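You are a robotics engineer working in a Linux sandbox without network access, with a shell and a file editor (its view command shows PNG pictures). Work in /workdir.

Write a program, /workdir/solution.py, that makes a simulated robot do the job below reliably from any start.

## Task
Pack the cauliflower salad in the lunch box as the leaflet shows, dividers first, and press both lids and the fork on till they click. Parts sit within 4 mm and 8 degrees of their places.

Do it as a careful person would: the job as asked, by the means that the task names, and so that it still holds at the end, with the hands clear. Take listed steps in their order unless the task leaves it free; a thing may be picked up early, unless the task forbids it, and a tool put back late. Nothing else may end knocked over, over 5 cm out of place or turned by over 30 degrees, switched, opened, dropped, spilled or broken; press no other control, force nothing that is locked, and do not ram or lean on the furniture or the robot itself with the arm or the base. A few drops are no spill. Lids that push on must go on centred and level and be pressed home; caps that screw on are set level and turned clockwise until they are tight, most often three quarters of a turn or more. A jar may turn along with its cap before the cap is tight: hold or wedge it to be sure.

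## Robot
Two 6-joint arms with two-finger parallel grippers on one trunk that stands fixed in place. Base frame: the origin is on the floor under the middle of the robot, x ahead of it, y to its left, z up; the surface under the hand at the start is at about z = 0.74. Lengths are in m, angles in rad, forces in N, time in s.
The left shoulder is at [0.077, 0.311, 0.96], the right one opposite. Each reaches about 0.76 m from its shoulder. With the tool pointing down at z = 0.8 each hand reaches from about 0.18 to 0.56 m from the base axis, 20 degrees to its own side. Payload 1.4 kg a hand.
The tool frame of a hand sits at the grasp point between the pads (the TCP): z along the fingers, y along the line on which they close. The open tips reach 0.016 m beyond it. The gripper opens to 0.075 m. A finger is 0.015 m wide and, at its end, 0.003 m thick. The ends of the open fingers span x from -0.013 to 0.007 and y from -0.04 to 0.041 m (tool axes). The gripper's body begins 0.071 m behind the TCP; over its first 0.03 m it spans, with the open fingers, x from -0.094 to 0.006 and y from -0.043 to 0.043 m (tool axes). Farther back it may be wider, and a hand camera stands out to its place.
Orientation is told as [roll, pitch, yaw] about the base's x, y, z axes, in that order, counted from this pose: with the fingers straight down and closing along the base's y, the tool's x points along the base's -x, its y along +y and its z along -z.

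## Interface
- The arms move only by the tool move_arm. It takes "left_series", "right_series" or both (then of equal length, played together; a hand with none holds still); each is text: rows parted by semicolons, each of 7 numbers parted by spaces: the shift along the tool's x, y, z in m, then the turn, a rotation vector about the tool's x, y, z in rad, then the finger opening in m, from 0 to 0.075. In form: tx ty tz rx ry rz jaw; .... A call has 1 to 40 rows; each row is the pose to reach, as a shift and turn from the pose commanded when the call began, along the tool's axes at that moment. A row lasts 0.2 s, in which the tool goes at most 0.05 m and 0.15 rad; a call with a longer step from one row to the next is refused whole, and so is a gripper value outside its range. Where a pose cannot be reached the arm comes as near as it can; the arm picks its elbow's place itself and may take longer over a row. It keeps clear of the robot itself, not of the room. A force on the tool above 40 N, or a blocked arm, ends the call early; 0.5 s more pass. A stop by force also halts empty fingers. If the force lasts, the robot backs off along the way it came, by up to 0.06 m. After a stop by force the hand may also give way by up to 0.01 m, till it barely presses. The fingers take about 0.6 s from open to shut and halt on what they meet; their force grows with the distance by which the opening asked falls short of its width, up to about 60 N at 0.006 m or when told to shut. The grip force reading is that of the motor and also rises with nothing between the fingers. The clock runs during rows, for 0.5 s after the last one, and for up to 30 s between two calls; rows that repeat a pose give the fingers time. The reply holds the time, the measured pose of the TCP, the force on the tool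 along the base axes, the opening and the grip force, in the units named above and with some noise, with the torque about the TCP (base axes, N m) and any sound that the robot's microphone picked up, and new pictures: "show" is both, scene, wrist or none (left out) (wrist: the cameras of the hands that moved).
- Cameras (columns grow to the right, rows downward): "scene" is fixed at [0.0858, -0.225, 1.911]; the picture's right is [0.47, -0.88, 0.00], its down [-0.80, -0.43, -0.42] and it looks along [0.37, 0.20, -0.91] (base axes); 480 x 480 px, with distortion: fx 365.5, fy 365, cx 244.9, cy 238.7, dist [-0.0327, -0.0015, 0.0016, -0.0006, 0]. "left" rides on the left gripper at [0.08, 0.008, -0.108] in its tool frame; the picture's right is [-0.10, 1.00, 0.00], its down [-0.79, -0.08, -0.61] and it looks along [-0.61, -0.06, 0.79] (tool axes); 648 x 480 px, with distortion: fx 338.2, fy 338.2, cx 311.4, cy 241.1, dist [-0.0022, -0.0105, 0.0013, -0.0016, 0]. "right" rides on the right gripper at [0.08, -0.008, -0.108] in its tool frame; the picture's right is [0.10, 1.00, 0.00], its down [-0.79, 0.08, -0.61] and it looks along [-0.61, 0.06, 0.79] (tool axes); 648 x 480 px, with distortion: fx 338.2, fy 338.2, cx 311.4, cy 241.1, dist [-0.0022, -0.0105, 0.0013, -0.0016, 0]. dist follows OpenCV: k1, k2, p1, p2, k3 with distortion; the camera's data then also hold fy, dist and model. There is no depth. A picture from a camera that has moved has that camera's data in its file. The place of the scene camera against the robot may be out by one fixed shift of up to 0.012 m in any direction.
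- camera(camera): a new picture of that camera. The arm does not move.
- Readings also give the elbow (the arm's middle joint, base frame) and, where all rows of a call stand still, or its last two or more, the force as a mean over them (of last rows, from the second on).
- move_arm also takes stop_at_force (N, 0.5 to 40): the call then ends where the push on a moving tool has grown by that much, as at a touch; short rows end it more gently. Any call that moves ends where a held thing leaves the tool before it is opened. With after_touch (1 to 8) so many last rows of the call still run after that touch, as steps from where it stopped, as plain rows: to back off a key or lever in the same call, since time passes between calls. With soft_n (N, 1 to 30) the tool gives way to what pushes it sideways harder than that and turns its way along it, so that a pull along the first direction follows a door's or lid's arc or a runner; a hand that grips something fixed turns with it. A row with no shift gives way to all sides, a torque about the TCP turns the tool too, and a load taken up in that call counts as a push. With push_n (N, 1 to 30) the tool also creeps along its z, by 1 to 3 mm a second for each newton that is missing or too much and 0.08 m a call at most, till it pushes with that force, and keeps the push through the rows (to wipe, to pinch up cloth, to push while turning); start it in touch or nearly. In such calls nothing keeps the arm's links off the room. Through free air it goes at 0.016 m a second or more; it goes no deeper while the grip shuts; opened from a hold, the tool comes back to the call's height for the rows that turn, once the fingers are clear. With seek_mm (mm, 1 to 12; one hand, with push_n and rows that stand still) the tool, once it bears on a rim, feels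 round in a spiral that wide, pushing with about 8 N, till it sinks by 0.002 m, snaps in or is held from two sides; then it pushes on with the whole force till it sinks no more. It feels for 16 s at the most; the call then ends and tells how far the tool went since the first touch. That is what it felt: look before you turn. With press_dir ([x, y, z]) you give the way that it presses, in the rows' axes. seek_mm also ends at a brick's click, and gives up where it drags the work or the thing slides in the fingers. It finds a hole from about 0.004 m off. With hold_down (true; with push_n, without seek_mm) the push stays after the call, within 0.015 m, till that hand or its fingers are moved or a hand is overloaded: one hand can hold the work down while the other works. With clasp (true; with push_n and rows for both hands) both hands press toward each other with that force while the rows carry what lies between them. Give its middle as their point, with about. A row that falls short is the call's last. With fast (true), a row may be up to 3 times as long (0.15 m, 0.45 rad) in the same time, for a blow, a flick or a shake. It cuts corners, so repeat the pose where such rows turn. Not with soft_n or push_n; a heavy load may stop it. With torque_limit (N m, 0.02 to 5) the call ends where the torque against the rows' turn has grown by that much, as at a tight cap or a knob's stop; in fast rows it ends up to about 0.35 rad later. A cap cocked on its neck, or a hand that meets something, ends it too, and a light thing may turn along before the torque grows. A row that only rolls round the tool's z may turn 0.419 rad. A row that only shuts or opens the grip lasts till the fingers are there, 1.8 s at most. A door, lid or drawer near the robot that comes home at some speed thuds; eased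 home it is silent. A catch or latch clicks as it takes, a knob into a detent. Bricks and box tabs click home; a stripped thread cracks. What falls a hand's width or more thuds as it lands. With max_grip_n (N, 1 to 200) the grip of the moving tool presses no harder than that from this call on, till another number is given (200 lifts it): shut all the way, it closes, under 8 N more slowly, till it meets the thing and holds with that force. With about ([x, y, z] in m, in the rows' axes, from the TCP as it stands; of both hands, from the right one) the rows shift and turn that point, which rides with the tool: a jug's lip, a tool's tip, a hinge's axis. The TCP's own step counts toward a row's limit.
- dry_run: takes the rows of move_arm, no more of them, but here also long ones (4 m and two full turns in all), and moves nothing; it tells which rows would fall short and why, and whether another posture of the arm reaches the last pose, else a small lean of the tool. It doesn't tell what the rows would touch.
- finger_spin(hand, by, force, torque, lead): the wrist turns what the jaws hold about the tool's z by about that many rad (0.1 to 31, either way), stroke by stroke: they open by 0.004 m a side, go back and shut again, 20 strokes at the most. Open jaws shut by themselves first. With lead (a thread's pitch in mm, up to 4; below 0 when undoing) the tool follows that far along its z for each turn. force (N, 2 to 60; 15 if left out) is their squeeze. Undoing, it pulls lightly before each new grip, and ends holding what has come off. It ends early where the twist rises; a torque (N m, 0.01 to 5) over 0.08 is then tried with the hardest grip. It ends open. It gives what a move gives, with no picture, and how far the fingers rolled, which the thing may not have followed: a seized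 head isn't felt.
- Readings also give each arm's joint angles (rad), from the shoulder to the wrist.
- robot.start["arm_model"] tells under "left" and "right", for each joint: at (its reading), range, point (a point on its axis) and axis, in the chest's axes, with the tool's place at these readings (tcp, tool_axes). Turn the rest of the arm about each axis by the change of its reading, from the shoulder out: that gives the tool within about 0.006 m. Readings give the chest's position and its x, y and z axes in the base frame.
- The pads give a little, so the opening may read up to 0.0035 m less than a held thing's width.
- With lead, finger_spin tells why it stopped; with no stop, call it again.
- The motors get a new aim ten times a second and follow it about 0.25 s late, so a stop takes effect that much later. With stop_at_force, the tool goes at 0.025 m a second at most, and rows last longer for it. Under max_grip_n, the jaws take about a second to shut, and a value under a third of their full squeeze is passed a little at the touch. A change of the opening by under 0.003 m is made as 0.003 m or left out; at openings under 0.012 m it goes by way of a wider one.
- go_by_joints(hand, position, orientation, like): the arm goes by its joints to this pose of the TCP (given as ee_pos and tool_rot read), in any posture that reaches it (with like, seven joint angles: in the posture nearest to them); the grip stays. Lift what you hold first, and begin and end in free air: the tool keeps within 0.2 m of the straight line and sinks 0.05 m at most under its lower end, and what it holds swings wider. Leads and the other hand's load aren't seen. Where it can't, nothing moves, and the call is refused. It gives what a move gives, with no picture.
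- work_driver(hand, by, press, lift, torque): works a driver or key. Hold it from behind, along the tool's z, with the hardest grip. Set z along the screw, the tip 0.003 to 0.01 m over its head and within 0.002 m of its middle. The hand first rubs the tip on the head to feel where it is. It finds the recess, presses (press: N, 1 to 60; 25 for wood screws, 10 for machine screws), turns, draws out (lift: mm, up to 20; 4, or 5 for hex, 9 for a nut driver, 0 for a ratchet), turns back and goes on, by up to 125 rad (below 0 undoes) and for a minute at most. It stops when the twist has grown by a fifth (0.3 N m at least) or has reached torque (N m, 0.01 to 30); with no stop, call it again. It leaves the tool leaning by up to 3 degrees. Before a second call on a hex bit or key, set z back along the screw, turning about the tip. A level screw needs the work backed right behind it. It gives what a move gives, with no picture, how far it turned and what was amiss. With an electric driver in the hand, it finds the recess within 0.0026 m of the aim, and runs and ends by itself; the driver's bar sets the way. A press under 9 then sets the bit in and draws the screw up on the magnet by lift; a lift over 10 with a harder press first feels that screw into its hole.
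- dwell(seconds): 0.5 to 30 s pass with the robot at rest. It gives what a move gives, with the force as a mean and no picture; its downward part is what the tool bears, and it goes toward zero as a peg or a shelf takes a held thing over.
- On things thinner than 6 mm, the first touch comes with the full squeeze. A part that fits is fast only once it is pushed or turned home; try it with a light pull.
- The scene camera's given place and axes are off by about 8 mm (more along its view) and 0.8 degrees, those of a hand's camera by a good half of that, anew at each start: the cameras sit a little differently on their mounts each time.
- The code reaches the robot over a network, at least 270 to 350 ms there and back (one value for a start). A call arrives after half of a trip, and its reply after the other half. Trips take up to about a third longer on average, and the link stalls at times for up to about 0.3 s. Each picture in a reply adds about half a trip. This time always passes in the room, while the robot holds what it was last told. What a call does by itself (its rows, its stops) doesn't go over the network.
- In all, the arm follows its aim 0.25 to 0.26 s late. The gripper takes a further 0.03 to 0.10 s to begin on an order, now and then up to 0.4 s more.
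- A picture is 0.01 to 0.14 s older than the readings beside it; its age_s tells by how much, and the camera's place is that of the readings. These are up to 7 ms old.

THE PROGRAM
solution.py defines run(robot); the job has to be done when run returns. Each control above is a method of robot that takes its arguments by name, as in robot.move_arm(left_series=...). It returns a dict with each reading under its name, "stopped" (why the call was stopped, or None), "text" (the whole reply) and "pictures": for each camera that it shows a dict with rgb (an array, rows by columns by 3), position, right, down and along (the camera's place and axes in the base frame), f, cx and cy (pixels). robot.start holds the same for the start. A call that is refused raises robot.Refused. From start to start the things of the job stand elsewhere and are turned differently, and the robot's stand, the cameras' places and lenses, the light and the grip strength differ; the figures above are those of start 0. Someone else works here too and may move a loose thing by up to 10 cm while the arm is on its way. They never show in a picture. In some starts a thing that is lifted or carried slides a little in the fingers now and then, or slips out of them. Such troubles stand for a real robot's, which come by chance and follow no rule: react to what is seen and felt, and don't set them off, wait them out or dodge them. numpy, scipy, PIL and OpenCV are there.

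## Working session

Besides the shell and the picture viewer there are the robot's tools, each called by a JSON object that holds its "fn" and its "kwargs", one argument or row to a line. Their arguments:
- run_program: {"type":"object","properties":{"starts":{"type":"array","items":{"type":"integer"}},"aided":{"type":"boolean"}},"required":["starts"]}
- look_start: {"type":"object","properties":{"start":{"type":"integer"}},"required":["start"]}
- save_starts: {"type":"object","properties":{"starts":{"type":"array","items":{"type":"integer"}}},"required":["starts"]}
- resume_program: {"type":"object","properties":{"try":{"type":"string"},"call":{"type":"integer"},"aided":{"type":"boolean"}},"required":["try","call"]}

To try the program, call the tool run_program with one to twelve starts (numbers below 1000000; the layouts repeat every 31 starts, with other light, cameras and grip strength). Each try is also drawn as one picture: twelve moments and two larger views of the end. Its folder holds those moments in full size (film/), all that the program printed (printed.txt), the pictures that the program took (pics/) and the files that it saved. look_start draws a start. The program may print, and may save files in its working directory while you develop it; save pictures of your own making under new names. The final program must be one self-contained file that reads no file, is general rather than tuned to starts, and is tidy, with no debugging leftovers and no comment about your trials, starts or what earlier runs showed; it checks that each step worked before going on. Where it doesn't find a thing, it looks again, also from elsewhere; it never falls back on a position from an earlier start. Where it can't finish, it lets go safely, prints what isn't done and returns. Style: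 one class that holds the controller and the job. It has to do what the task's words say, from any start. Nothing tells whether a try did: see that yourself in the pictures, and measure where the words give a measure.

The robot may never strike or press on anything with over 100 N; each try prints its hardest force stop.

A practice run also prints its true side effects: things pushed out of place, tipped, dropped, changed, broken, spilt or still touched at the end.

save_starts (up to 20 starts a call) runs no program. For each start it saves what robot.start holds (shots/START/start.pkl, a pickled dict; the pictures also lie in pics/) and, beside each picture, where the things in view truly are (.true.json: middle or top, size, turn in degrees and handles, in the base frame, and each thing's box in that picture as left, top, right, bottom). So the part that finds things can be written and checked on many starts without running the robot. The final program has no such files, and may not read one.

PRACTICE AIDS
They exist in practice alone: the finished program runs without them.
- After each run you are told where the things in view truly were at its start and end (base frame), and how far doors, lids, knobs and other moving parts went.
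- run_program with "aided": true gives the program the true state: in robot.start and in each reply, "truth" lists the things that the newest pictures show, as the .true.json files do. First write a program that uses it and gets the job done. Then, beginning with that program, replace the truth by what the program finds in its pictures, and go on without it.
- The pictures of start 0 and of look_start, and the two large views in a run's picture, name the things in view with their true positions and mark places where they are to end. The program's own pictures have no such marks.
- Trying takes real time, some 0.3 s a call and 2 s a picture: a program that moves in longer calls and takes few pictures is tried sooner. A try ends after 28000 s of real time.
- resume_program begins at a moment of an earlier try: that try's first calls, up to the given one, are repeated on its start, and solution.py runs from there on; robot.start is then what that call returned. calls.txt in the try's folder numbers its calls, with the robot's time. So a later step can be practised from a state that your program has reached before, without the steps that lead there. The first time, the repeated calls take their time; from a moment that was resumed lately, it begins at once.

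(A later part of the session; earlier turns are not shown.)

```bash
cd /workdir && ls && ls dev dev/src && wc -l dev/src/* && cat dev/src/a_base.py
```

```text
dev
pics
runs
shots
solution.py
start0
dev:
__pycache__
a.png
b.png
ba0.02.pkl
ba1e-05.pkl
cal9.py
collect.py
data.py
devrun.py
e_.py
ed.py
harness.py
job.py
kin0.py
layouts.json
leaf.py
leaf2.py
leaf3.py
leafplane.pkl
lib.py
mk.sh
plot.py
poses0.pkl
poses1.pkl
rp.py
s1.py
s10.py
s11.py
s12.py
s13.py
s14.py
s15.py
s16.py
s17.py
s18.py
s19.py
s2.py
s20.py
s21.py
s22.py
s23.py
s24.py
s25.py
s26.py
s27.py
s28.py
s29.py
s3.py
s30.py
s31.py
s32.py
s33.py
s34.py
s35.py
s36.py
s37.py
s38.py
s39.py
s4.py
s40.py
s41.py
s42.py
s43.py
s44.py
s45.py
s46.py
s47.py
s5.py
s6.py
s7.py
s8.py
s9.py
scenes0.png
scenes1.png
sight.pkl
sol_job.py
src
t1.py
t2.py
t3.py
t4.py
t5.py
t6.py
t7.py
t8.py
t9.py
vis.py
vw.py

dev/src:
a_base.py
b_pics.py
c_things.py
d_ctrl.py
e_find.py
f_plan.py
g_job.py
  288 dev/src/a_base.py
  257 dev/src/b_pics.py
  168 dev/src/c_things.py
  353 dev/src/d_ctrl.py
  160 dev/src/e_find.py
  211 dev/src/f_plan.py
   70 dev/src/g_job.py
 1507 total
"""Packs the cauliflower salad into the lunch box as the leaflet shows.

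The arms are soft and their readings are off, so the program first calibrates each arm and hand
camera on the lunch box. It then finds every part in the hand cameras' pictures, plans grips that
are clear of the surroundings, and checks each step by picture, by feel or by its click.

Lengths are in m and angles in rad. A pose is a 4 x 4 matrix; the origin of a thing is the middle
of its underside. The box's x axis points to its far wall, its y axis away from the cup rings.
"""
from types import SimpleNamespace as Record

import cv2
import numpy as np
from scipy.optimize import least_squares
from scipy.spatial.transform import Rotation

TABLE = 0.74
UP = np.array([0.0, 0.0, 1.0])
OPEN = 0.075
RELAY = 1.5         # the planner's cost of setting a thing down on its way
HOVER = 0.07        # from this far above a grip the hand takes its last look


# ---------------------------------------------------------------------------------- geometry

def frame(rot=np.eye(3), pos=(0.0, 0.0, 0.0)):
    """Poses from rotations and positions, which may both be stacked."""
    shape = np.broadcast_shapes(np.shape(rot)[:-2], np.shape(pos)[:-1])
    pose = np.zeros(shape + (4, 4))
    pose[..., :3, :3], pose[..., :3, 3], pose[..., 3, 3] = rot, pos, 1.0
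    return pose


def about(axis, angle):
    """Rotations about the x (0), y (1) or z (2) axis."""
    i, j = (axis + 1) % 3, (axis + 2) % 3
    rot = np.zeros(np.shape(angle) + (3, 3))
    rot[..., axis, axis] = 1.0
    rot[..., i, i] = rot[..., j, j] = np.cos(angle)
    rot[..., j, i], rot[..., i, j] = np.sin(angle), -np.sin(angle)
    return rot


def level(x, y, z, yaw=0.0):
    return frame(about(2, yaw), (x, y, z))


def shift(x=0.0, y=0.0, z=0.0):
    return frame(pos=(x, y, z))


def raised(pose, height):
    return shift(z=height) @ pose


def inverse(pose):
    return np.linalg.inv(pose)


def apply(pose, points):
    return points @ np.swapaxes(pose[..., :3, :3], -1, -2) + pose[..., None, :3, 3]


def moved(pose, step):
    """The pose shifted by step[:3] and turned about its own origin by the vector step[3:]."""
    return frame(Rotation.from_rotvec(step[3:]).as_matrix() @ pose[:3, :3], pose[:3, 3] + step[:3])


def offset(pose, origin):
    """The step that takes origin to pose: the inverse of moved."""
    turn = Rotation.from_matrix(pose[..., :3, :3] @ np.swapaxes(origin[..., :3, :3], -1, -2))
    return np.concatenate([pose[..., :3, 3] - origin[..., :3, 3], turn.as_rotvec()], -1)


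def length(vectors):
    return np.linalg.norm(vectors, axis=-1)


def unit(vectors):
    return vectors / (length(vectors)[..., None] + 1e-12)


def yaw_of(pose):
    return np.arctan2(pose[1, 0], pose[0, 0])


def tilt_of(pose):
    return np.arccos(np.clip(pose[2, 2], -1, 1))


def grid(*axes):
    """All combinations of the values, one to a row."""
    return np.stack(np.meshgrid(*axes, indexing="ij"), -1).reshape(-1, len(axes)).astype(float)


FINGERS_DOWN = np.diag([-1.0, 1.0, -1.0])


def attitude(heading, lean, roll=0.0):
    """Rotation of the tool; with a lean the fingers point forward along the heading."""
    return about(2, heading) @ about(1, -lean) @ about(0, roll) @ FINGERS_DOWN


def angles_of(tool):
    """Heading, lean and roll of a tool pose."""
    return Rotation.from_matrix(tool[:3, :3] @ FINGERS_DOWN).as_euler("ZYX") * (1, -1, 1)


def line(start, end, step=0.02, turn=0.08):
    """Tool poses from start (left out) to end. A change of heading alone keeps a load level."""
    a, b = angles_of(start), angles_of(end)
    way = end[:3, 3] - start[:3, 3]
    count = int(1.25 * max(length(way) / step, length(b - a) / turn)) + 1
    speed = np.minimum(np.minimum(np.arange(count), np.arange(count)[::-1]) + 0.7, 1 + count / 6)
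    share = np.cumsum(speed)[:, None] / speed.sum()
    return frame(attitude(*(a + share * (b - a)).T), start[:3, 3] + share * way)


def solid(pose, size, corner=0.0):
    """An obstacle on this pose: a block, or an upright cylinder if the corners have a radius."""
    half = np.array(size) / 2
    return Record(pose=pose @ shift(z=half[2]), half=half, corner=corner)


def carried(pose, blocks):
    """Solids that are given in the frame of a pose, in the base frame."""
    return [Record(pose=pose @ block.pose, half=block.half, corner=block.corner) for block in blocks]


def distance(points, block):
    """Signed distance of points from a solid."""
    gap = np.abs((points - block.pose[:3, 3]) @ block.pose[:3, :3]) - block.half
    x, y, z = gap[..., 0] + block.corner, gap[..., 1] + block.corner, gap[..., 2]
    side = np.hypot(np.maximum(x, 0), np.maximum(y, 0)) + np.minimum(np.maximum(x, y), 0) - block.corner
    return np.hypot(np.maximum(side, 0), np.maximum(z, 0)) + np.minimum(np.maximum(side, z), 0)


def nearest(points, blocks, most):
    """The distance of points from the nearest of the solids, as far as it is less than most."""
    least = np.full(points.shape[:-1], float(most))
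    low, high = points.reshape(-1, 3).min(0, initial=9), points.reshape(-1, 3).max(0, initial=-9)
    for block in blocks:
        middle, extent = block.pose[:3, 3], np.abs(block.pose[:3, :3]) @ block.half + most
        if (middle + extent > low).all() and (middle - extent < high).all():
            near = np.abs(points[..., 2] - middle[2]) < extent[2]
            near &= np.abs(points[..., 1] - middle[1]) < extent[1]
            near &= np.abs(points[..., 0] - middle[0]) < extent[0]
            least[near] = np.minimum(least[near], distance(points[near], block))
    return least


def blocked(eye, points, block):
    """Whether the solid lies on the line of sight to each point."""
    start = (eye - block.pose[:3, 3]) @ block.pose[:3, :3]
    way = (points - eye) @ block.pose[:3, :3] + 1e-12
    a, b = (-block.half - start) / way, (block.half - start) / way
    enter, leave = np.minimum(a, b).max(-1), np.maximum(a, b).min(-1)
    if block.corner:
        pace = length(way[:, :2])
        closest = -(way[:, :2] @ start[:2]) / pace ** 2
        miss = length(start[:2] + closest[:, None] * way[:, :2])
        chord = np.sqrt(np.maximum(block.corner ** 2 - miss ** 2, 0)) / pace
        enter, leave = np.maximum(enter, closest - chord), np.minimum(leave, closest + chord)
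    return (enter < leave) & (enter > 0) & (enter < 0.99)


# ---------------------------------------------------------------------------------- the arm

SHOULDER = {"left": np.array([0.06, 0.3, 0.96]), "right": np.array([0.06, -0.3, 0.96])}
UPPER_ARM, FOREARM, WRIST = 0.264, np.array([0.245, 0.0, 0.06]), 0.074
TCP_IN_WRIST = np.array([0.1663, 0.0, -0.044])
TOOL_IN_WRIST = np.array([[0.0, 0.0, 1.0], [0.0, 1.0, 0.0], [-1.0, 0.0, 0.0]])
LINKS = ((2, (0, 0, 0)), (1, (0.02, 0, 0)), (1, (0, 0, UPPER_ARM)), (1, FOREARM), (2, (WRIST, 0, 0)), (0, (0, 0, 0)))
JOINT_LOW = np.array([-2.58, -1.535, -1.03, -1.535, -1.535, -2.059])
JOINT_HIGH = np.array([2.58, 2.059, 1.48, 1.535, 1.535, 2.059])
MIDDLE = np.array([0.0, 0.24, 0.2, 1.13, 0.0, 0.0])
BACKLASH = np.radians([0.14, 0.07, 0.0, 0.08, 0.13, 0.08])
# How far a joint's command must lead it before it moves down (first row) or up.
FRICTION_LAG = np.array([[-9, -35, -19, -21, -18, -15], [9, 25, 13, 21, 18, 15]]) / 1000
JOINT_STIFFNESS = np.array([80.0, 80.0, 80.0, 10.0, 10.0, 10.0])


def chain(side, q):
    """Tool pose, points on the joints' axes and those axes, for (stacked) joint angles."""
    rot, pos, points, axes = np.eye(3), SHOULDER[side] + 0 * q[..., :3], [], []
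    for joint, (axis, link) in enumerate(LINKS):
        pos = pos + rot @ np.array(link)
        rot = rot @ about(axis, q[..., joint])
        points.append(pos)
        axes.append(rot[..., axis])
    return frame(rot @ TOOL_IN_WRIST, pos + rot @ TCP_IN_WRIST), np.stack(points, -2), np.stack(axes, -2)


def forward(side, q):
    return chain(side, q)[0]


def jacobian(side, q, point=None):
    """Motion of a point that rides with the tool (the TCP if none is given) per joint."""
    tool, points, axes = chain(side, q)
    return np.vstack([np.cross(axes, (tool[:3, 3] if point is None else point) - points).T, axes.T])


def backward(side, tool):
    """Joint angles for (stacked) tool poses; NaN where the arm is too short."""
    rot = tool[..., :3, :3] @ TOOL_IN_WRIST.T
    wrist = tool[..., :3, 3] - rot @ TCP_IN_WRIST - SHOULDER[side]
    swing = np.arctan2(wrist[..., 1], wrist[..., 0])
    rot = about(2, -swing) @ rot
    pitch = np.arctan2(-rot[..., 2, 0], rot[..., 0, 0])
    x = length(wrist[..., :2]) - 0.02 - WRIST * np.cos(pitch)
    z = wrist[..., 2] + WRIST * np.sin(pitch)
    fore = length(FOREARM)
    cosine = (x * x + z * z - UPPER_ARM ** 2 - fore ** 2) / (2 * UPPER_ARM * fore)
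    bend = np.arccos(np.where(np.abs(cosine) < 1, cosine, np.nan))
    lift = np.arctan2(x, z) - np.arctan2(fore * np.sin(bend), UPPER_ARM + fore * np.cos(bend))
    elbow = bend - np.arctan2(FOREARM[0], FOREARM[2])
    return np.stack([swing, lift, elbow, pitch - lift - elbow, np.arcsin(np.clip(rot[..., 1, 0], -1, 1)),
                     np.arctan2(-rot[..., 1, 2], rot[..., 1, 1])], -1)


def read_joints(side, reply):
    """Joint angles from a reply, sharpened by the more finely told pose of the tool."""
    a, sign = reply[side + "_joint angles"], 1 if side == "right" else -1
    q = np.array([sign * a[0], a[1], a[3] - np.pi / 2, a[4], sign * (np.pi / 2 - a[5]), sign * a[6]])
    roll, pitch, yaw = reply[side + "_tool_rot"]
    told = frame(attitude(yaw, -pitch, roll), reply[side + "_ee_pos"])
    weight = np.repeat([10.0, 1.7], 3)
    rows = np.vstack([jacobian(side, q) * weight[:, None], np.eye(6)])
    return q + np.linalg.lstsq(rows, np.r_[offset(told, forward(side, q)) * weight, np.zeros(6)], rcond=None)[0]


def joint_errors(errors, q):
    """True less read joint angles: zero offsets, and sag under the weight of the links."""
    fore = np.cos(q[..., 1] + q[..., 2] - 0.24)
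    hand = np.cos(q[..., 1] + q[..., 2] + q[..., 3])
    load = np.zeros(np.shape(q))
    load[..., 3] = 1.35 * hand
    load[..., 2] = load[..., 3] + 5.1 * fore
    load[..., 1] = load[..., 2] + 8.2 * np.sin(q[..., 1])
    return errors[:6] + np.r_[0, errors[17:20], 0, 0] * load


def stand_error(side, errors):
    """The shift and tilt of the arm's foot, given that the TCP is read about right in a middle posture."""
    foot = shift(*SHOULDER[side])
    drift = forward(side, MIDDLE + joint_errors(errors, MIDDLE))[:3, 3] - forward(side, MIDDLE)[:3, 3]
    return moved(foot, np.r_[errors[6:9] - drift, errors[9:11], 0]) @ inverse(foot)


def true_tool(side, errors, q):
    return stand_error(side, errors) @ forward(side, q + joint_errors(errors, q))


def true_mount(mount, errors):
    return moved(mount, errors[11:17])


# Errors of an arm: 6 joint zeros, shift (3) and tilt (2) of its foot, camera mount (6), sag (3).
USUAL_ERRORS = np.r_[np.zeros(17), 0.0008, 0.0, 0.009]
ERROR_SPREAD = np.r_[0.015, 0.015, 0.015, 0.04, 0.04, 0.06, [0.003] * 3, [0.01] * 2, [0.006] * 3, [0.008] * 3, 0.001, 0.001, 0.004]
FINGERTIP = np.array([0.0065, 0.0015, 0.015])       # the corner that the camera sees, from the pad


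def wrist_motor(side, tools):
    """Points on the motor that stands out from the wrist, away from the robot, for (stacked) tool poses."""
    wrist = apply(tools, -TCP_IN_WRIST[None] @ TOOL_IN_WRIST)
    across = unit(np.cross(UP, wrist - SHOULDER[side]))
    axis = unit(np.cross(tools[..., None, :3, 2], across))
    along, around = grid([0.055, 0.091], np.arange(8) * np.pi / 4).T[..., None]
    return wrist + along * axis + 0.031 * (np.cos(around) * across + np.sin(around) * np.cross(axis, across))


def hand_points(jaw):
    """Points on the edges of the fingers, and on the gripper, wrist and camera, in the tool frame."""
    z = np.r_[np.arange(16, -50, -3.5), -56]
    back = np.interp(-z, [-16, 7, 27, 37, 49], [-5, -26, -43, -58, -90])
    thick = np.interp(-z, [-16, 10, 19, 31, 50], [3, 7.5, 11, 16, 25])
    half = 500 * jaw
    finger = np.vstack([np.c_[x, half + y, z] for x in (0 * z + 7, back) for y in (0 * z, thick)])
    around = np.linspace(0, 2 * np.pi, 10, endpoint=False)
    rest = [grid([-94, 6], np.linspace(-1, 1, 9) * max(43, half + 15), [-56, -86]),
            grid(np.linspace(-80, -8, 6), [-43, 43], [-56, -86]),
            (80, 0, -108) + grid([-22, 0, 22], [-26, 0, 26], [-1, 25]) @ about(1, -0.66) * (1, 1, -1)]
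    rest += [np.c_[-44 + r * np.cos(around), r * np.sin(around), 0 * around + h]
             for r, h in ((30, -125), (42, -170), (48, -240))]
    return np.vstack([finger, finger * (1, -1, 1)] + rest) / 1000
```

```bash
cd /workdir && cat dev/src/b_pics.py dev/src/c_things.py
```

```text
# ---------------------------------------------------------------------------------- pictures

def lens(view, points):
    """Pixels of points that are given in the camera's own frame."""
    x, y = np.moveaxis(points[..., :2] / np.maximum(points[..., 2:], 1e-3), -1, 0)
    k1, k2, p1, p2, k3 = view.dist
    r = np.minimum(x * x + y * y, 2.5)
    gain = 1 + r * (k1 + r * (k2 + r * k3))
    bent = np.stack([x * gain + 2 * p1 * x * y + p2 * (r + 2 * x * x),
                     y * gain + 2 * p2 * x * y + p1 * (r + 2 * y * y)], -1)
    return bent * view.focal + view.centre


def project(view, points):
    return lens(view, (points - view.pose[:3, 3]) @ view.pose[:3, :3])


def rays(view, pixels):
    matrix = np.array([[view.focal[0], 0, view.centre[0]], [0, view.focal[1], view.centre[1]], [0, 0, 1]])
    flat = cv2.undistortPoints(np.array(pixels, float).reshape(-1, 1, 2), matrix, view.dist).reshape(-1, 2)
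    return np.c_[flat, np.ones(len(flat))] @ view.pose[:3, :3].T


def on_height(view, pixels, z):
    """Where the pixels' lines of sight meet a level plane."""
    way = rays(view, pixels)
    return view.pose[:3, 3] + way * ((z - view.pose[2, 3]) / np.minimum(way[:, 2], -0.05))[:, None]


def in_view(view, point):
    """Whether the point is in the picture and not behind the gripper."""
    ahead = unit(point - view.pose[:3, 3]) @ view.pose[:3, 2] > 0.5
    return ahead and sample(view.gripper, project(view, point[None]), outside=1.0).item() < 0.5


def sample(image, pixels, outside=None):
    pixels = np.clip(pixels, -1e4, 1e4).astype(np.float32).reshape((len(pixels), -1, 2))
    border = dict(borderMode=cv2.BORDER_REPLICATE) if outside is None else dict(borderValue=outside)
    return cv2.remap(image, pixels[..., 0], pixels[..., 1], cv2.INTER_LINEAR, **border)


def ramp(values, low, high):
    return np.clip((values - low) / (high - low), 0, 1).astype(np.float32)


def disc(radius):
    return cv2.getStructuringElement(cv2.MORPH_ELLIPSE, (2 * radius + 1, 2 * radius + 1))


def blobs(mask, least):
    """The pixels (column, row) of each connected patch of at least that area, the largest first."""
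    count, labels, stats, _ = cv2.connectedComponentsWithStats(mask.astype(np.uint8))
    order = sorted(range(1, count), key=lambda i: -stats[i, cv2.CC_STAT_AREA])
    return [np.argwhere(labels == i)[:, ::-1] for i in order if stats[i, cv2.CC_STAT_AREA] >= least]


def band(values, a, b, c, d):
    return ramp(values, a, b) * ramp(values, d, c)


def colour(view, name):
    """How well each pixel matches a named colour, from 0 to 1."""
    if name not in view.colours:
        r, g, b = np.moveaxis(cv2.GaussianBlur(view.image, (0, 0), 0.7) + 6, -1, 0)
        view.colours[name] = COLOURS[name](np.log(r / g), np.log(b / g), g).astype(np.float16)
    return view.colours[name].astype(np.float32)


# By the logarithms of red and of blue over green, and by brightness; the gripper's grey is 45.
COLOURS = {
    "teal": lambda r, b, g: ramp(r - np.minimum(b + 0.1, 0), -0.13, -0.32),
    "not teal": lambda r, b, g: 1 - COLOURS["teal"](r, b, g),
    "white": lambda r, b, g: band(r, -0.45, -0.25, 0.08, 0.16) * ramp(b, -0.24, -0.14) * ramp(g, 55, 80),
    "cream": lambda r, b, g: band(r + 0.7 * b, -0.4, -0.22, -0.01, 0.03) * band(b, -0.26, -0.19, -0.05, -0.015)
                             * ramp(g, 50, 75),
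    "pale green": lambda r, b, g: band(r, -0.33, -0.24, -0.03, 0.03) * band(b, -0.62, -0.52, -0.17, -0.09)
                                  * ramp(g, 65, 95),
    "stalk": lambda r, b, g: ramp(r + b, -0.11, -0.16) * band(b, -0.5, -0.4, -0.15, -0.11) * band(r, -0.3, -0.2, 0.12, 0.17),
    "dark green": lambda r, b, g: band(r - 0.3 * b, -0.42, -0.3, 0.3, 0.4) * ramp(r + b, -0.1, -0.22) * ramp(g, 85, 60),
    "cucumber": lambda r, b, g: np.maximum(COLOURS["pale green"](r, b, g), COLOURS["dark green"](r, b, g)),
    "pot": lambda r, b, g: np.maximum(COLOURS["pale green"](r, b, g), COLOURS["white"](r, b, g)),
    "green": lambda r, b, g: ramp(r, 0.0, -0.2) * ramp(b, -0.45, -0.62) * ramp(g, 25, 40),
    "yellow": lambda r, b, g: band(r, -0.2, -0.05, 0.4, 0.48) * ramp(b, -0.45, -0.7),
    "orange": lambda r, b, g: ramp(r, 0.27, 0.4) * ramp(b + 3 * r, -0.1, 0.2),
}


def gripper_mask(image):
    """The dark grey gripper, which enters the picture from below."""
    soft = cv2.GaussianBlur(image, (0, 0), 1.2)
    dark = ((soft.max(2) < 95) & (np.ptp(soft, axis=2) < 14)).astype(np.uint8)
    labels = cv2.connectedComponents(cv2.morphologyEx(dark, cv2.MORPH_OPEN, disc(1)))[1]
    lowest = np.unique(labels[-5:, 200:450])
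    return cv2.dilate(np.isin(labels, lowest[lowest > 0]).astype(np.uint8), disc(2)).astype(np.float32)


def fingertip_pixels(views):
    """The two fingertips: what stays dark while the background changes from picture to picture."""
    light = np.percentile([view.image.max(2) for view in views], 80, axis=0).astype(np.float32)
    soft = cv2.GaussianBlur(light, (0, 0), 1)
    dark = soft < (np.median(soft[440:, 250:400]) * 0.6 + np.median(soft[100:170, 200:450]) * 0.4)
    pixels = blobs(cv2.morphologyEx(dark.astype(np.uint8), cv2.MORPH_OPEN, disc(2)), 1)[0]
    tips = []
    for half in (pixels[pixels[:, 0] < 310], pixels[pixels[:, 0] >= 310]):
        u, v = np.rint(half[half[:, 1] <= half[:, 1].min() + 1].mean(0)).astype(int)
        patch = cv2.resize(light[v - 9:v + 12, u - 12:u + 13], None, fx=8, fy=8, interpolation=cv2.INTER_CUBIC)
        rows, columns = np.nonzero(patch < (np.median(patch[:32]) + patch[120:].min()) / 2)
        top = np.sort(rows)[20]
        tips.append((np.array([columns[rows < top + 16].mean(), top]) + 0.5) / 8 - 0.5 + (u - 12, v - 9))
    return np.array(tips)


def find_edges(view, name, pixels, normals, width):
    """The best edge along each outward normal: how far off it is, its merit, and whether the place
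    is in view. An edge counts most where the named colour ends at it."""
    steps = np.arange(-width - 4, width + 4.01, 0.5)
    strip = pixels[:, None] + steps[:, None] * normals[:, None]
    hidden = cv2.dilate(sample(view.gripper, strip, outside=1.0), np.ones((1, 11), np.uint8)) > 0
    kernel = np.float32([[1, 1, 1, 1, 1, 0, -1, -1, -1, -1, -1]]) / 5
    across = sample(view.image, strip)
    change = cv2.filter2D(np.log(across + 25), -1, kernel)
    contrast = np.hypot(change.mean(2), 2.5 * np.ptp(change, axis=2))
    fall = cv2.filter2D(sample(colour(view, name), strip), -1, kernel)
    merit = ramp(contrast, 0.05, 0.2) * (0.4 + 0.6 * np.minimum(1.25 * fall, 1))
    merit[hidden] = merit[:, :8] = merit[:, -8:] = 0
    rank = merit * (1 - 0.3 * np.abs(steps) / steps[-1]) * (1 + 0.3 * np.sqrt(contrast))
    best, each = np.clip(rank.argmax(1), 8, len(steps) - 9), np.arange(len(pixels))
    across = across[each[:, None], best[:, None] + np.arange(-5, 6)]
    outer = across[:, -2:].mean(1, keepdims=True)
    jump = across[:, :2].mean(1, keepdims=True) - outer
    cover = np.clip(((across - outer) * jump).sum(-1) / ((jump ** 2).sum(-1) + 1e-6), 0, 1)
    return steps[best] + (cover.sum(1) - 5.5) / 2, merit[each, best], ~hidden[:, len(steps) // 2]


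def outline(view, corners, spacing):
    """Evenly spaced points on the outline of a convex body, with the outward normals in the picture."""
    eye = view.pose[:3, 3]
    shadow = (corners[:, :2] - eye[:2]) / np.maximum(eye[2] - corners[:, 2:], 0.005)
    hull = corners[cv2.convexHull(np.float32(shadow), returnPoints=False).ravel()]
    sides = np.roll(hull, -1, 0) - hull
    run = np.r_[0, np.cumsum(length(sides))]
    along = np.arange(spacing / 2, run[-1], spacing)
    index = np.searchsorted(run, along) - 1
    points = hull[index] + unit(sides[index]) * (along - run[index])[:, None]
    tangent = unit(project(view, points + 1e-4 * unit(sides[index])) - project(view, points))
    return points, np.c_[-tangent[:, 1], tangent[:, 0]]


def part(corners, name, spacing=0.002, above=-1.0, weight=1.0, behind=(), rough=0.0):
    """A convex piece of a thing, its colour and how rough its outline is. That counts from a height
    on, and where it is not behind the solids that stand for other pieces."""
    return Record(corners=corners, colour=name, spacing=spacing, above=above, weight=weight, behind=behind, rough=rough)


def edge_marks(view, pose, piece, width, screens):
    """Points of a part's outline with the edges that the picture shows near them."""
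    points, normals = outline(view, apply(pose, piece.corners), piece.spacing)
    own, pixels, eye = apply(inverse(pose), points), project(view, points), view.pose[:3, 3]
    scale = max(width / 6, 0.5, piece.rough * view.focal[0] / length(pose[:3, 3] - eye))
    gaps, merit, shown = find_edges(view, piece.colour, pixels, normals, max(width, int(3 * scale)))
    wanted = own[:, 2] > piece.above
    free = wanted & ((points - eye) @ view.pose[:3, 2] > 0.03)
    for block in list(screens) + carried(pose, piece.behind):
        free &= ~blocked(eye, points, block)
    good = free & (merit > 0.25)
    return Record(view=view, own=own[good], normals=normals[good], edges=(pixels + gaps[:, None] * normals)[good],
                  merit=merit[good], weight=piece.weight, scale=np.full(good.sum(), scale),
                  wanted=wanted.sum(), visible=(free & (shown | good)).sum())


def fit(views, guess, parts, spread, widths, screens=(), axes=np.eye(3)):
    """Moves a pose till the outlines of its parts lie on the edges in the pictures.

    spread is the uncertainty of the guess along and about the axes, widths are the search widths in
    pixels, and screens are solids that may hide the thing. Also tells how much of the outline was
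    in view (seen), and the share of that which was matched.
    """
    root = np.kron(np.eye(2), axes) / spread
    pose, prior = guess, root @ root.T
    for width in widths:
        marks = [edge_marks(view, pose, piece, width, screens) for view in views for piece in parts]
        visible = sum(mark.visible for mark in marks)
        seen = visible / max(sum(mark.wanted for mark in marks), 1)
        if sum(len(mark.own) for mark in marks) < 6:
            return Record(pose=guess, information=prior, share=0.0, seen=seen)
        merit = np.concatenate([mark.merit for mark in marks])
        trust = np.concatenate([mark.merit * mark.weight for mark in marks]) ** 2
        scale, firm = np.concatenate([mark.scale for mark in marks]), prior * (10 if width > 10 else 1)
        for _ in range(4):
            misses, rows = [], []
            for mark in marks:
                points = apply(pose, mark.own)
                along = (project(mark.view, points + np.eye(4, 3)[:, None] * 1e-5) - mark.edges) * mark.normals
                slope = (along[:3] - along[3]).sum(-1).T / 1e-5
                misses.append(along[3].sum(-1))
                rows.append(np.c_[slope, np.cross(points - pose[:3, 3], slope)])
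            misses, rows = np.concatenate(misses), np.vstack(rows)
            weights = trust / (scale ** 2 + misses ** 2)
            information = rows.T @ (rows * weights[:, None]) + firm
            pose = moved(pose, -np.linalg.solve(information, rows.T @ (weights * misses) + firm @ offset(pose, guess)))
    return Record(pose=pose, information=information, share=merit[np.abs(misses) < 2.5 * scale].sum() / visible, seen=seen)


def spot(points, name, poor=0.1, good=0.5, behind=()):
    """Points within a thing, the colour that they show, and what share of it is poor or good."""
    return Record(points=points, colour=name, poor=poor, good=good, behind=behind)


def filling(views, pose, area, screens):
    """How well the pictures show the colour of a spot, from 0 to 1."""
    points = apply(pose, area.points)
    count = len(points) / 8
    total = count * area.good / 2
    for view in views:
        pixels = project(view, points)
        free = sample(view.gripper, pixels, outside=1.0).ravel() < 0.5
        for block in list(screens) + carried(pose, area.behind):
            free &= ~blocked(view.pose[:3, 3], points, block)
        total, count = total + sample(colour(view, area.colour), pixels).ravel()[free].sum(), count + free.sum()
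    return float(ramp(total / count, area.poor, area.good))


def evidence(views, name, xs, ys, height):
    """A map of a level plane: how well the views agree that each cell has this colour."""
    cells, total, weights = grid(xs, ys, [TABLE + height]), 0, 0
    for view in views:
        way = cells - view.pose[:3, 3]
        pixels = project(view, cells).reshape(len(xs), len(ys), 2)
        weight = ((unit(way) @ view.pose[:3, 2] > 0.5) / np.maximum(length(way), 0.25) ** 3).reshape(pixels.shape[:2])
        weight *= 1 - sample(view.gripper, pixels, outside=1.0)
        total, weights = total + weight * sample(colour(view, name), pixels), weights + weight
    return np.float32(total / (weights + 2))


def patches(views, face, low, high, count):
    """The poses, within these bounds, at which a coloured face stands out most from its surround."""
    cell = 0.002
    rim = int(max(face.size) / 2 / cell) + 12
    steps = np.arange(-rim, rim + 1) * cell
    xs, ys = (np.arange(a + steps[0], b + steps[-1], cell) for a, b in zip(low, high))
    seen = evidence(views, face.colour, xs, ys, face.height)
    xs, ys, scores = xs[rim:-rim], ys[rim:-rim], []
    yaws = np.arange(0, np.pi, 0.05) if face.size[0] != face.size[1] else [0.0]
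    for yaw in yaws:
        shape = solid(level(0, 0, -0.5, yaw), (*face.size, 1), face.corner)
        gap = distance(grid(steps, steps, [0]), shape).reshape(len(steps), -1)
        inside, around = gap < 0, (gap > 0.012) & (gap < 0.022)
        kernel = np.float32(inside / inside.sum() - 0.8 * around / around.sum())
        scores.append(cv2.filter2D(seen, -1, kernel)[rim:-rim, rim:-rim])
    score, turn, poses = np.max(scores, 0), np.argmax(scores, 0), []
    while len(poses) < count and score.max() > 0.2:
        i, j = np.unravel_index(score.argmax(), score.shape)
        poses.append(level(xs[i], ys[j], TABLE, yaws[turn[i, j]]))
        shape = solid(raised(poses[-1], -0.5), (*face.size, 1), face.corner)
        score[distance(grid(xs, ys, [TABLE]), shape).reshape(score.shape) < 0.016] = 0
    return poses


# ---------------------------------------------------------------------------------- the things

def ring(radius, z, x=0.0, y=0.0):
    around = np.linspace(0, 2 * np.pi, 40, endpoint=False)
    return np.c_[x + radius * np.cos(around), y + radius * np.sin(around), z + 0 * around]


def rounded(size, corner, z, inset=0.0):
    """A level rectangle with rounded corners."""
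    arcs = ring(corner - inset, z)
    arcs[:, :2] += np.sign(arcs[:, :2] + 1e-9) * (np.array(size[:2]) / 2 - corner)
    return arcs


def lathe(*profile):
    """Corners of a round body from pairs of radius and height in mm."""
    return np.vstack([ring(radius / 1000, z / 1000) for radius, z in profile])


def prism(*layers):
    """Corners of a body that is mirrored in y, from lists of x, half width and z in mm."""
    return np.vstack([grid(xs, [-half, half], zs) for xs, half, zs in layers]) / 1000


def cylinder(diameter, height, foot=0.0):
    return solid(shift(z=foot), (diameter, diameter, height), diameter / 2)


def face(name, height, x, y=None):
    """The patch of colour by which a thing is first found: a disc, or a strip if it has two sizes."""
    return Record(colour=name, height=height, size=(x, y or x), corner=0.0 if y else x / 2)


BOX_SIZE = (0.162, 0.236, 0.05)
BOX_WALL = 0.003
BOX_FLOOR = 0.004
BOX_SHELL = part(np.vstack([rounded(BOX_SIZE, 0.0074, z, inset) for z, inset in
                            ((0.001, 0.0025), (0.003, 0.001), (0.048, 0), (0.0493, 0.0005), (0.05, 0.0018))]),
                 "teal", 0.005, above=0.006)
BOX_RINGS = [part(np.vstack([ring(0.0244, z, x, -0.0811) for z in (0.005, 0.0117)]), "not teal", 0.005, above=0.011)
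             for x in (0.0386, -0.0391)]
BOX_WALLS = [solid(shift(x=s * (BOX_SIZE[0] - BOX_WALL) / 2), (BOX_WALL, *BOX_SIZE[1:])) for s in (1, -1)] + \
            [solid(shift(y=s * (BOX_SIZE[1] - BOX_WALL) / 2), (BOX_SIZE[0], BOX_WALL, BOX_SIZE[2])) for s in (1, -1)]
BOX_RIBS = [solid(shift(x, y), (0.006, 0.009, 0.044)) for x in (0.075, -0.075) for y in (0.0115, -0.046)]

# The workstation, from the middle of its cutting board.
BOARD = solid(np.eye(4), (0.232, 0.232, 0.008))
BOARD_TOP = part(prism(([-116, 116], 116, [7.5])), "white", 0.005)
BOARD_FACE = face("white", 0.008, 0.21, 0.21)
TABLE_LOW, TABLE_HIGH = np.array([-0.256, -0.9]), np.array([0.142, 0.224])
LEAFLET = solid(frame(about(1, 0.17), (0.054, -0.338, 0)) @ shift(x=0.05), (0.1, 0.428, 0.305))
WALL = solid(shift(0.199, 0, -0.1), (0.1, 3.0, 1.5))
ROBOT_BODY = [solid(shift(0.045, 0, 0.77), (0.26, 0.86, 0.092)), solid(shift(0.01, 0, 0.86), (0.2, 0.76, 1.0))]

PAD = np.array([-0.0015, 0.0, 0.008])       # where the fingers bear on a thing, in the tool frame
LEANS = np.arange(-0.39, 0.92, 0.13)
ROUND = np.arange(24) * np.pi / 12


def holds(height, headings=(0.0,), leans=LEANS, rolls=(0.0,), offsets=(0.0,)):
    """Ways to grip a thing, as poses of the tool in the thing's frame, and their cost. Fingers that
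    come from the side aim a little short and low."""
    along, heading, lean, roll = grid(offsets, headings, leans, rolls).T
    rot = attitude(heading, lean, roll)
    aim = np.c_[along - 0.004 * ramp(lean, 0.65, 0.9), 0 * along, height - 0.009 * ramp(lean, 1.15, 1.55)]
    return Record(poses=frame(rot, aim - rot @ PAD), cost=np.abs(roll) + 20 * np.abs(along - offsets[0]))


def slack(radius, rolls=(0.0,), pitches=(0.0,), drops=(0.0,)):
    """Poses from which a flat-bottomed thing comes down on its place when it is let go, and their cost."""
    roll, pitch, drop = grid(rolls, pitches, drops).T
    edge = frame(pos=radius * unit(np.c_[pitch, -roll, 0 * roll]))
    tilt = frame(about(1, pitch) @ about(0, roll))
    return Record(poses=frame(pos=np.outer(drop, UP)) @ edge @ tilt @ inverse(edge),
                  cost=4 * np.hypot(roll, pitch) + 90 * drop)


NO_SLACK = slack(0)


def kind(name, parts, bodies, places, **more):
    """What the program knows of one kind of thing.

    places: x, y, z and yaw in the box's frame. face: its first sign in the pictures. inside: points
    and the colour that they show. width, squeeze, holds: how it is gripped. turns: the yaws at which
    it looks the same. tipped: tilt and height of its middle when it has fallen over. entry: how far
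    above its place it has to be lined up. press: the opening and the point at which it is pressed.
    screens: the solids that hide what is behind it.
    """
    outer = np.vstack([piece.corners for piece in parts])
    edges = outer[::3] if len(outer) > 60 else np.vstack([np.linspace(a, b, 6) for a in outer[::2] for b in outer[1::3]])
    usual = dict(turns=ROUND, slack=NO_SLACK, table_slack=NO_SLACK, tipped=None, entry=0.012, press=None, screens=bodies)
    return Record(name=name, parts=parts, bodies=bodies, places=[level(*place) for place in places], edges=edges,
                  height=outer[:, 2].max(), **{**usual, **more})


FORK_HANDLE, FORK_HEAD = solid(shift(x=-0.019), (0.103, 0.014, 0.012)), solid(shift(x=0.052), (0.037, 0.022, 0.003))
LID_CLIP = solid(shift(z=0.012), (0.025, 0.06, 0.017))
LID_FRAME = [solid(shift(x=s * 0.082), (0.014, 0.252, 0.012)) for s in (1, -1)] + \
            [solid(shift(y=s * 0.119), (0.178, 0.014, 0.012)) for s in (1, -1)]
RACK = solid(shift(z=-0.005), (0.09, 0.05, 0.018))

DIVIDER = kind(
    "divider",
    [part(prism(([-77.5, 77.5], 1.5, [4, 43.5]), ([-73.5, 73.5], 1.5, [0])), "white", 0.004, above=0.016, weight=0.4)],
    [solid(np.eye(4), (0.155, 0.003, 0.044))], [(0, y, BOX_FLOOR) for y in (0.0115, -0.046)],
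    face=face("white", 0.042, 0.14, 0.004), inside=[spot(prism((range(-70, 71, 10), 0, [25, 35])), "white")],
    width=0.003, squeeze=25, holds=holds(0.032, offsets=(0, -0.02, -0.04)), turns=(0, np.pi), entry=0.05)
FLORET = kind(
    "floret",
    [part(lathe((14.5, 11), (17.8, 15), (20, 20), (18.7, 25), (11, 30.5), (3, 33.3)), "cream", weight=0.15, rough=0.001)],
    [cylinder(0.04, 0.028)], [(x, y, BOX_FLOOR) for x in (0.051, -0.051, 0) for y in (0.08925, 0.03925)],
    face=face("cream", 0.024, 0.028),
    inside=[spot(lathe((6, 24), (12, 22)), "cream"),
            spot(lathe((7, 2), (8, 6)), "stalk", -0.4, 0.6, behind=[cylinder(0.038, 0.011, foot=0.015)])],
    width=0.04, squeeze=5, holds=holds(0.022, rolls=(0, -0.1, 0.1, -0.2, 0.2, -0.45, 0.45)),
    slack=slack(0.01, drops=(0, 0.005)), tipped=(1.13, 0.0195))
CUCUMBER = kind(
    "cucumber chunk",
    [part(lathe((20.3, 24)), "pale green", weight=0.25), part(lathe((20.3, 0.5), (20.3, 24)), "cucumber", 0.004, weight=0.15)],
    [cylinder(0.041, 0.024)], [(x, -0.0172, BOX_FLOOR) for x in (0.051, -0.051, 0)],
    face=face("cucumber", 0.024, 0.028),
    inside=[spot(lathe((14, 24)), "pale green", 0.05, 0.3), spot(lathe((20, 10)), "dark green", 0.02, 0.09)],
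    width=0.041, squeeze=6, holds=holds(0.022, leans=np.arange(-0.39, 1.6, 0.065)),
    slack=slack(0.02, rolls=(0, -0.1, 0.1, -0.19, 0.19), drops=(0, 0.006, 0.012, 0.018)),
    table_slack=slack(0.02, pitches=(0, 0.2, 0.4, 0.6, 0.8)), tipped=(np.pi / 2, 0.0205))
CORN_CUP = kind(
    "corn cup",
    [part(lathe((19.4, 0.5), (26.6, 37), (26.1, 38)), "yellow", weight=0.25)],
    [cylinder(0.053, 0.038)], [(-0.0391, -0.0811, BOX_FLOOR)],
    face=face("yellow", 0.034, 0.04), inside=[spot(lathe((8, 34), (18, 34)), "yellow")],
    width=0.053, squeeze=6, holds=holds(0.037))
POT = kind(
    "dressing pot",
    [part(lathe((20, 0.5), (22.4, 20), (22.4, 36.5)), "pot", above=0.012, weight=0.25)],
    [cylinder(0.045, 0.037)], [(0.0386, -0.0811, BOX_FLOOR)],
    face=face("pale green", 0.035, 0.028), inside=[spot(lathe((12, 35)), "pale green", 0.05, 0.3), spot(lathe((22, 25)), "pot")],
    width=0.045, squeeze=6, holds=holds(0.033))
POT_LID = kind(
    "dressing pot lid",
    [part(lathe((25.8, 0.3), (25.8, 11), (24.8, 12)), "green", weight=0.3)],
    [cylinder(0.052, 0.012)], [(0.0386, -0.0811, 0.032)],
    face=face("green", 0.012, 0.04), inside=[spot(lathe((8, 12), (20, 12)), "green")],
    width=0.052, squeeze=8, holds=holds(0.0135), entry=0.014, press=(0.0, (0, 0, 0.012)))
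BOX_LID = kind(
    "lunch box lid",
    [part(prism(([-85, 85], 122, [0.3, 11.5])), "teal", 0.005, weight=0.5),
     part(prism(([-12.5, 12.5], 30, [13, 26.5]), ([-11, 11], 30, [29])), "teal", weight=0.3)],
    [solid(np.eye(4), (0.17, 0.244, 0.012)), LID_CLIP], [(0, 0, 0.041)], screens=LID_FRAME + [LID_CLIP],
    face=face("teal", 0.022, 0.018, 0.05), inside=[spot(grid([-0.008, 0, 0.008], [-0.02, 0, 0.02], [0.025]), "teal")],
    width=0.06, squeeze=30, holds=holds(0.026), turns=(0, np.pi), entry=0.014, press=(OPEN, (0, 0, 0.012)))
FORK = kind(
    "fork",
    [part(prism(([-70.5, 33], 7, [0, 10]), ([-68.5, 31], 5, [12])), "orange", weight=0.3, behind=[FORK_HEAD]),
     part(prism(([33], 7, [0, 2.5]), ([42], 11.5, [0, 2.5]), ([70.5], 10, [0, 2.5])), "orange", weight=0.3, behind=[FORK_HANDLE])],
    [FORK_HANDLE, FORK_HEAD], [(0, -0.006, 0.056, -np.pi / 2)],
    face=face("orange", 0.006, 0.13, 0.01), inside=[spot(prism((range(-65, 30, 6), 2, [8])), "orange")],
    width=0.014, squeeze=20, holds=holds(0.0135, headings=(0, np.pi), offsets=(-0.055,)), turns=(0,),
    entry=0.02, press=(0.0, (-0.006, 0, 0.012)))

SHUT_BOX = [Record(**{**vars(piece), "corners": apply(BOX_LID.places[0], piece.corners)}) for piece in BOX_LID.parts]
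STEPS = (DIVIDER, FLORET, CUCUMBER, CORN_CUP, POT, POT_LID, BOX_LID, FORK)


def middle_of(thing):
    return apply(thing.pose, UP[None] * thing.kind.height / 2)[0]
```

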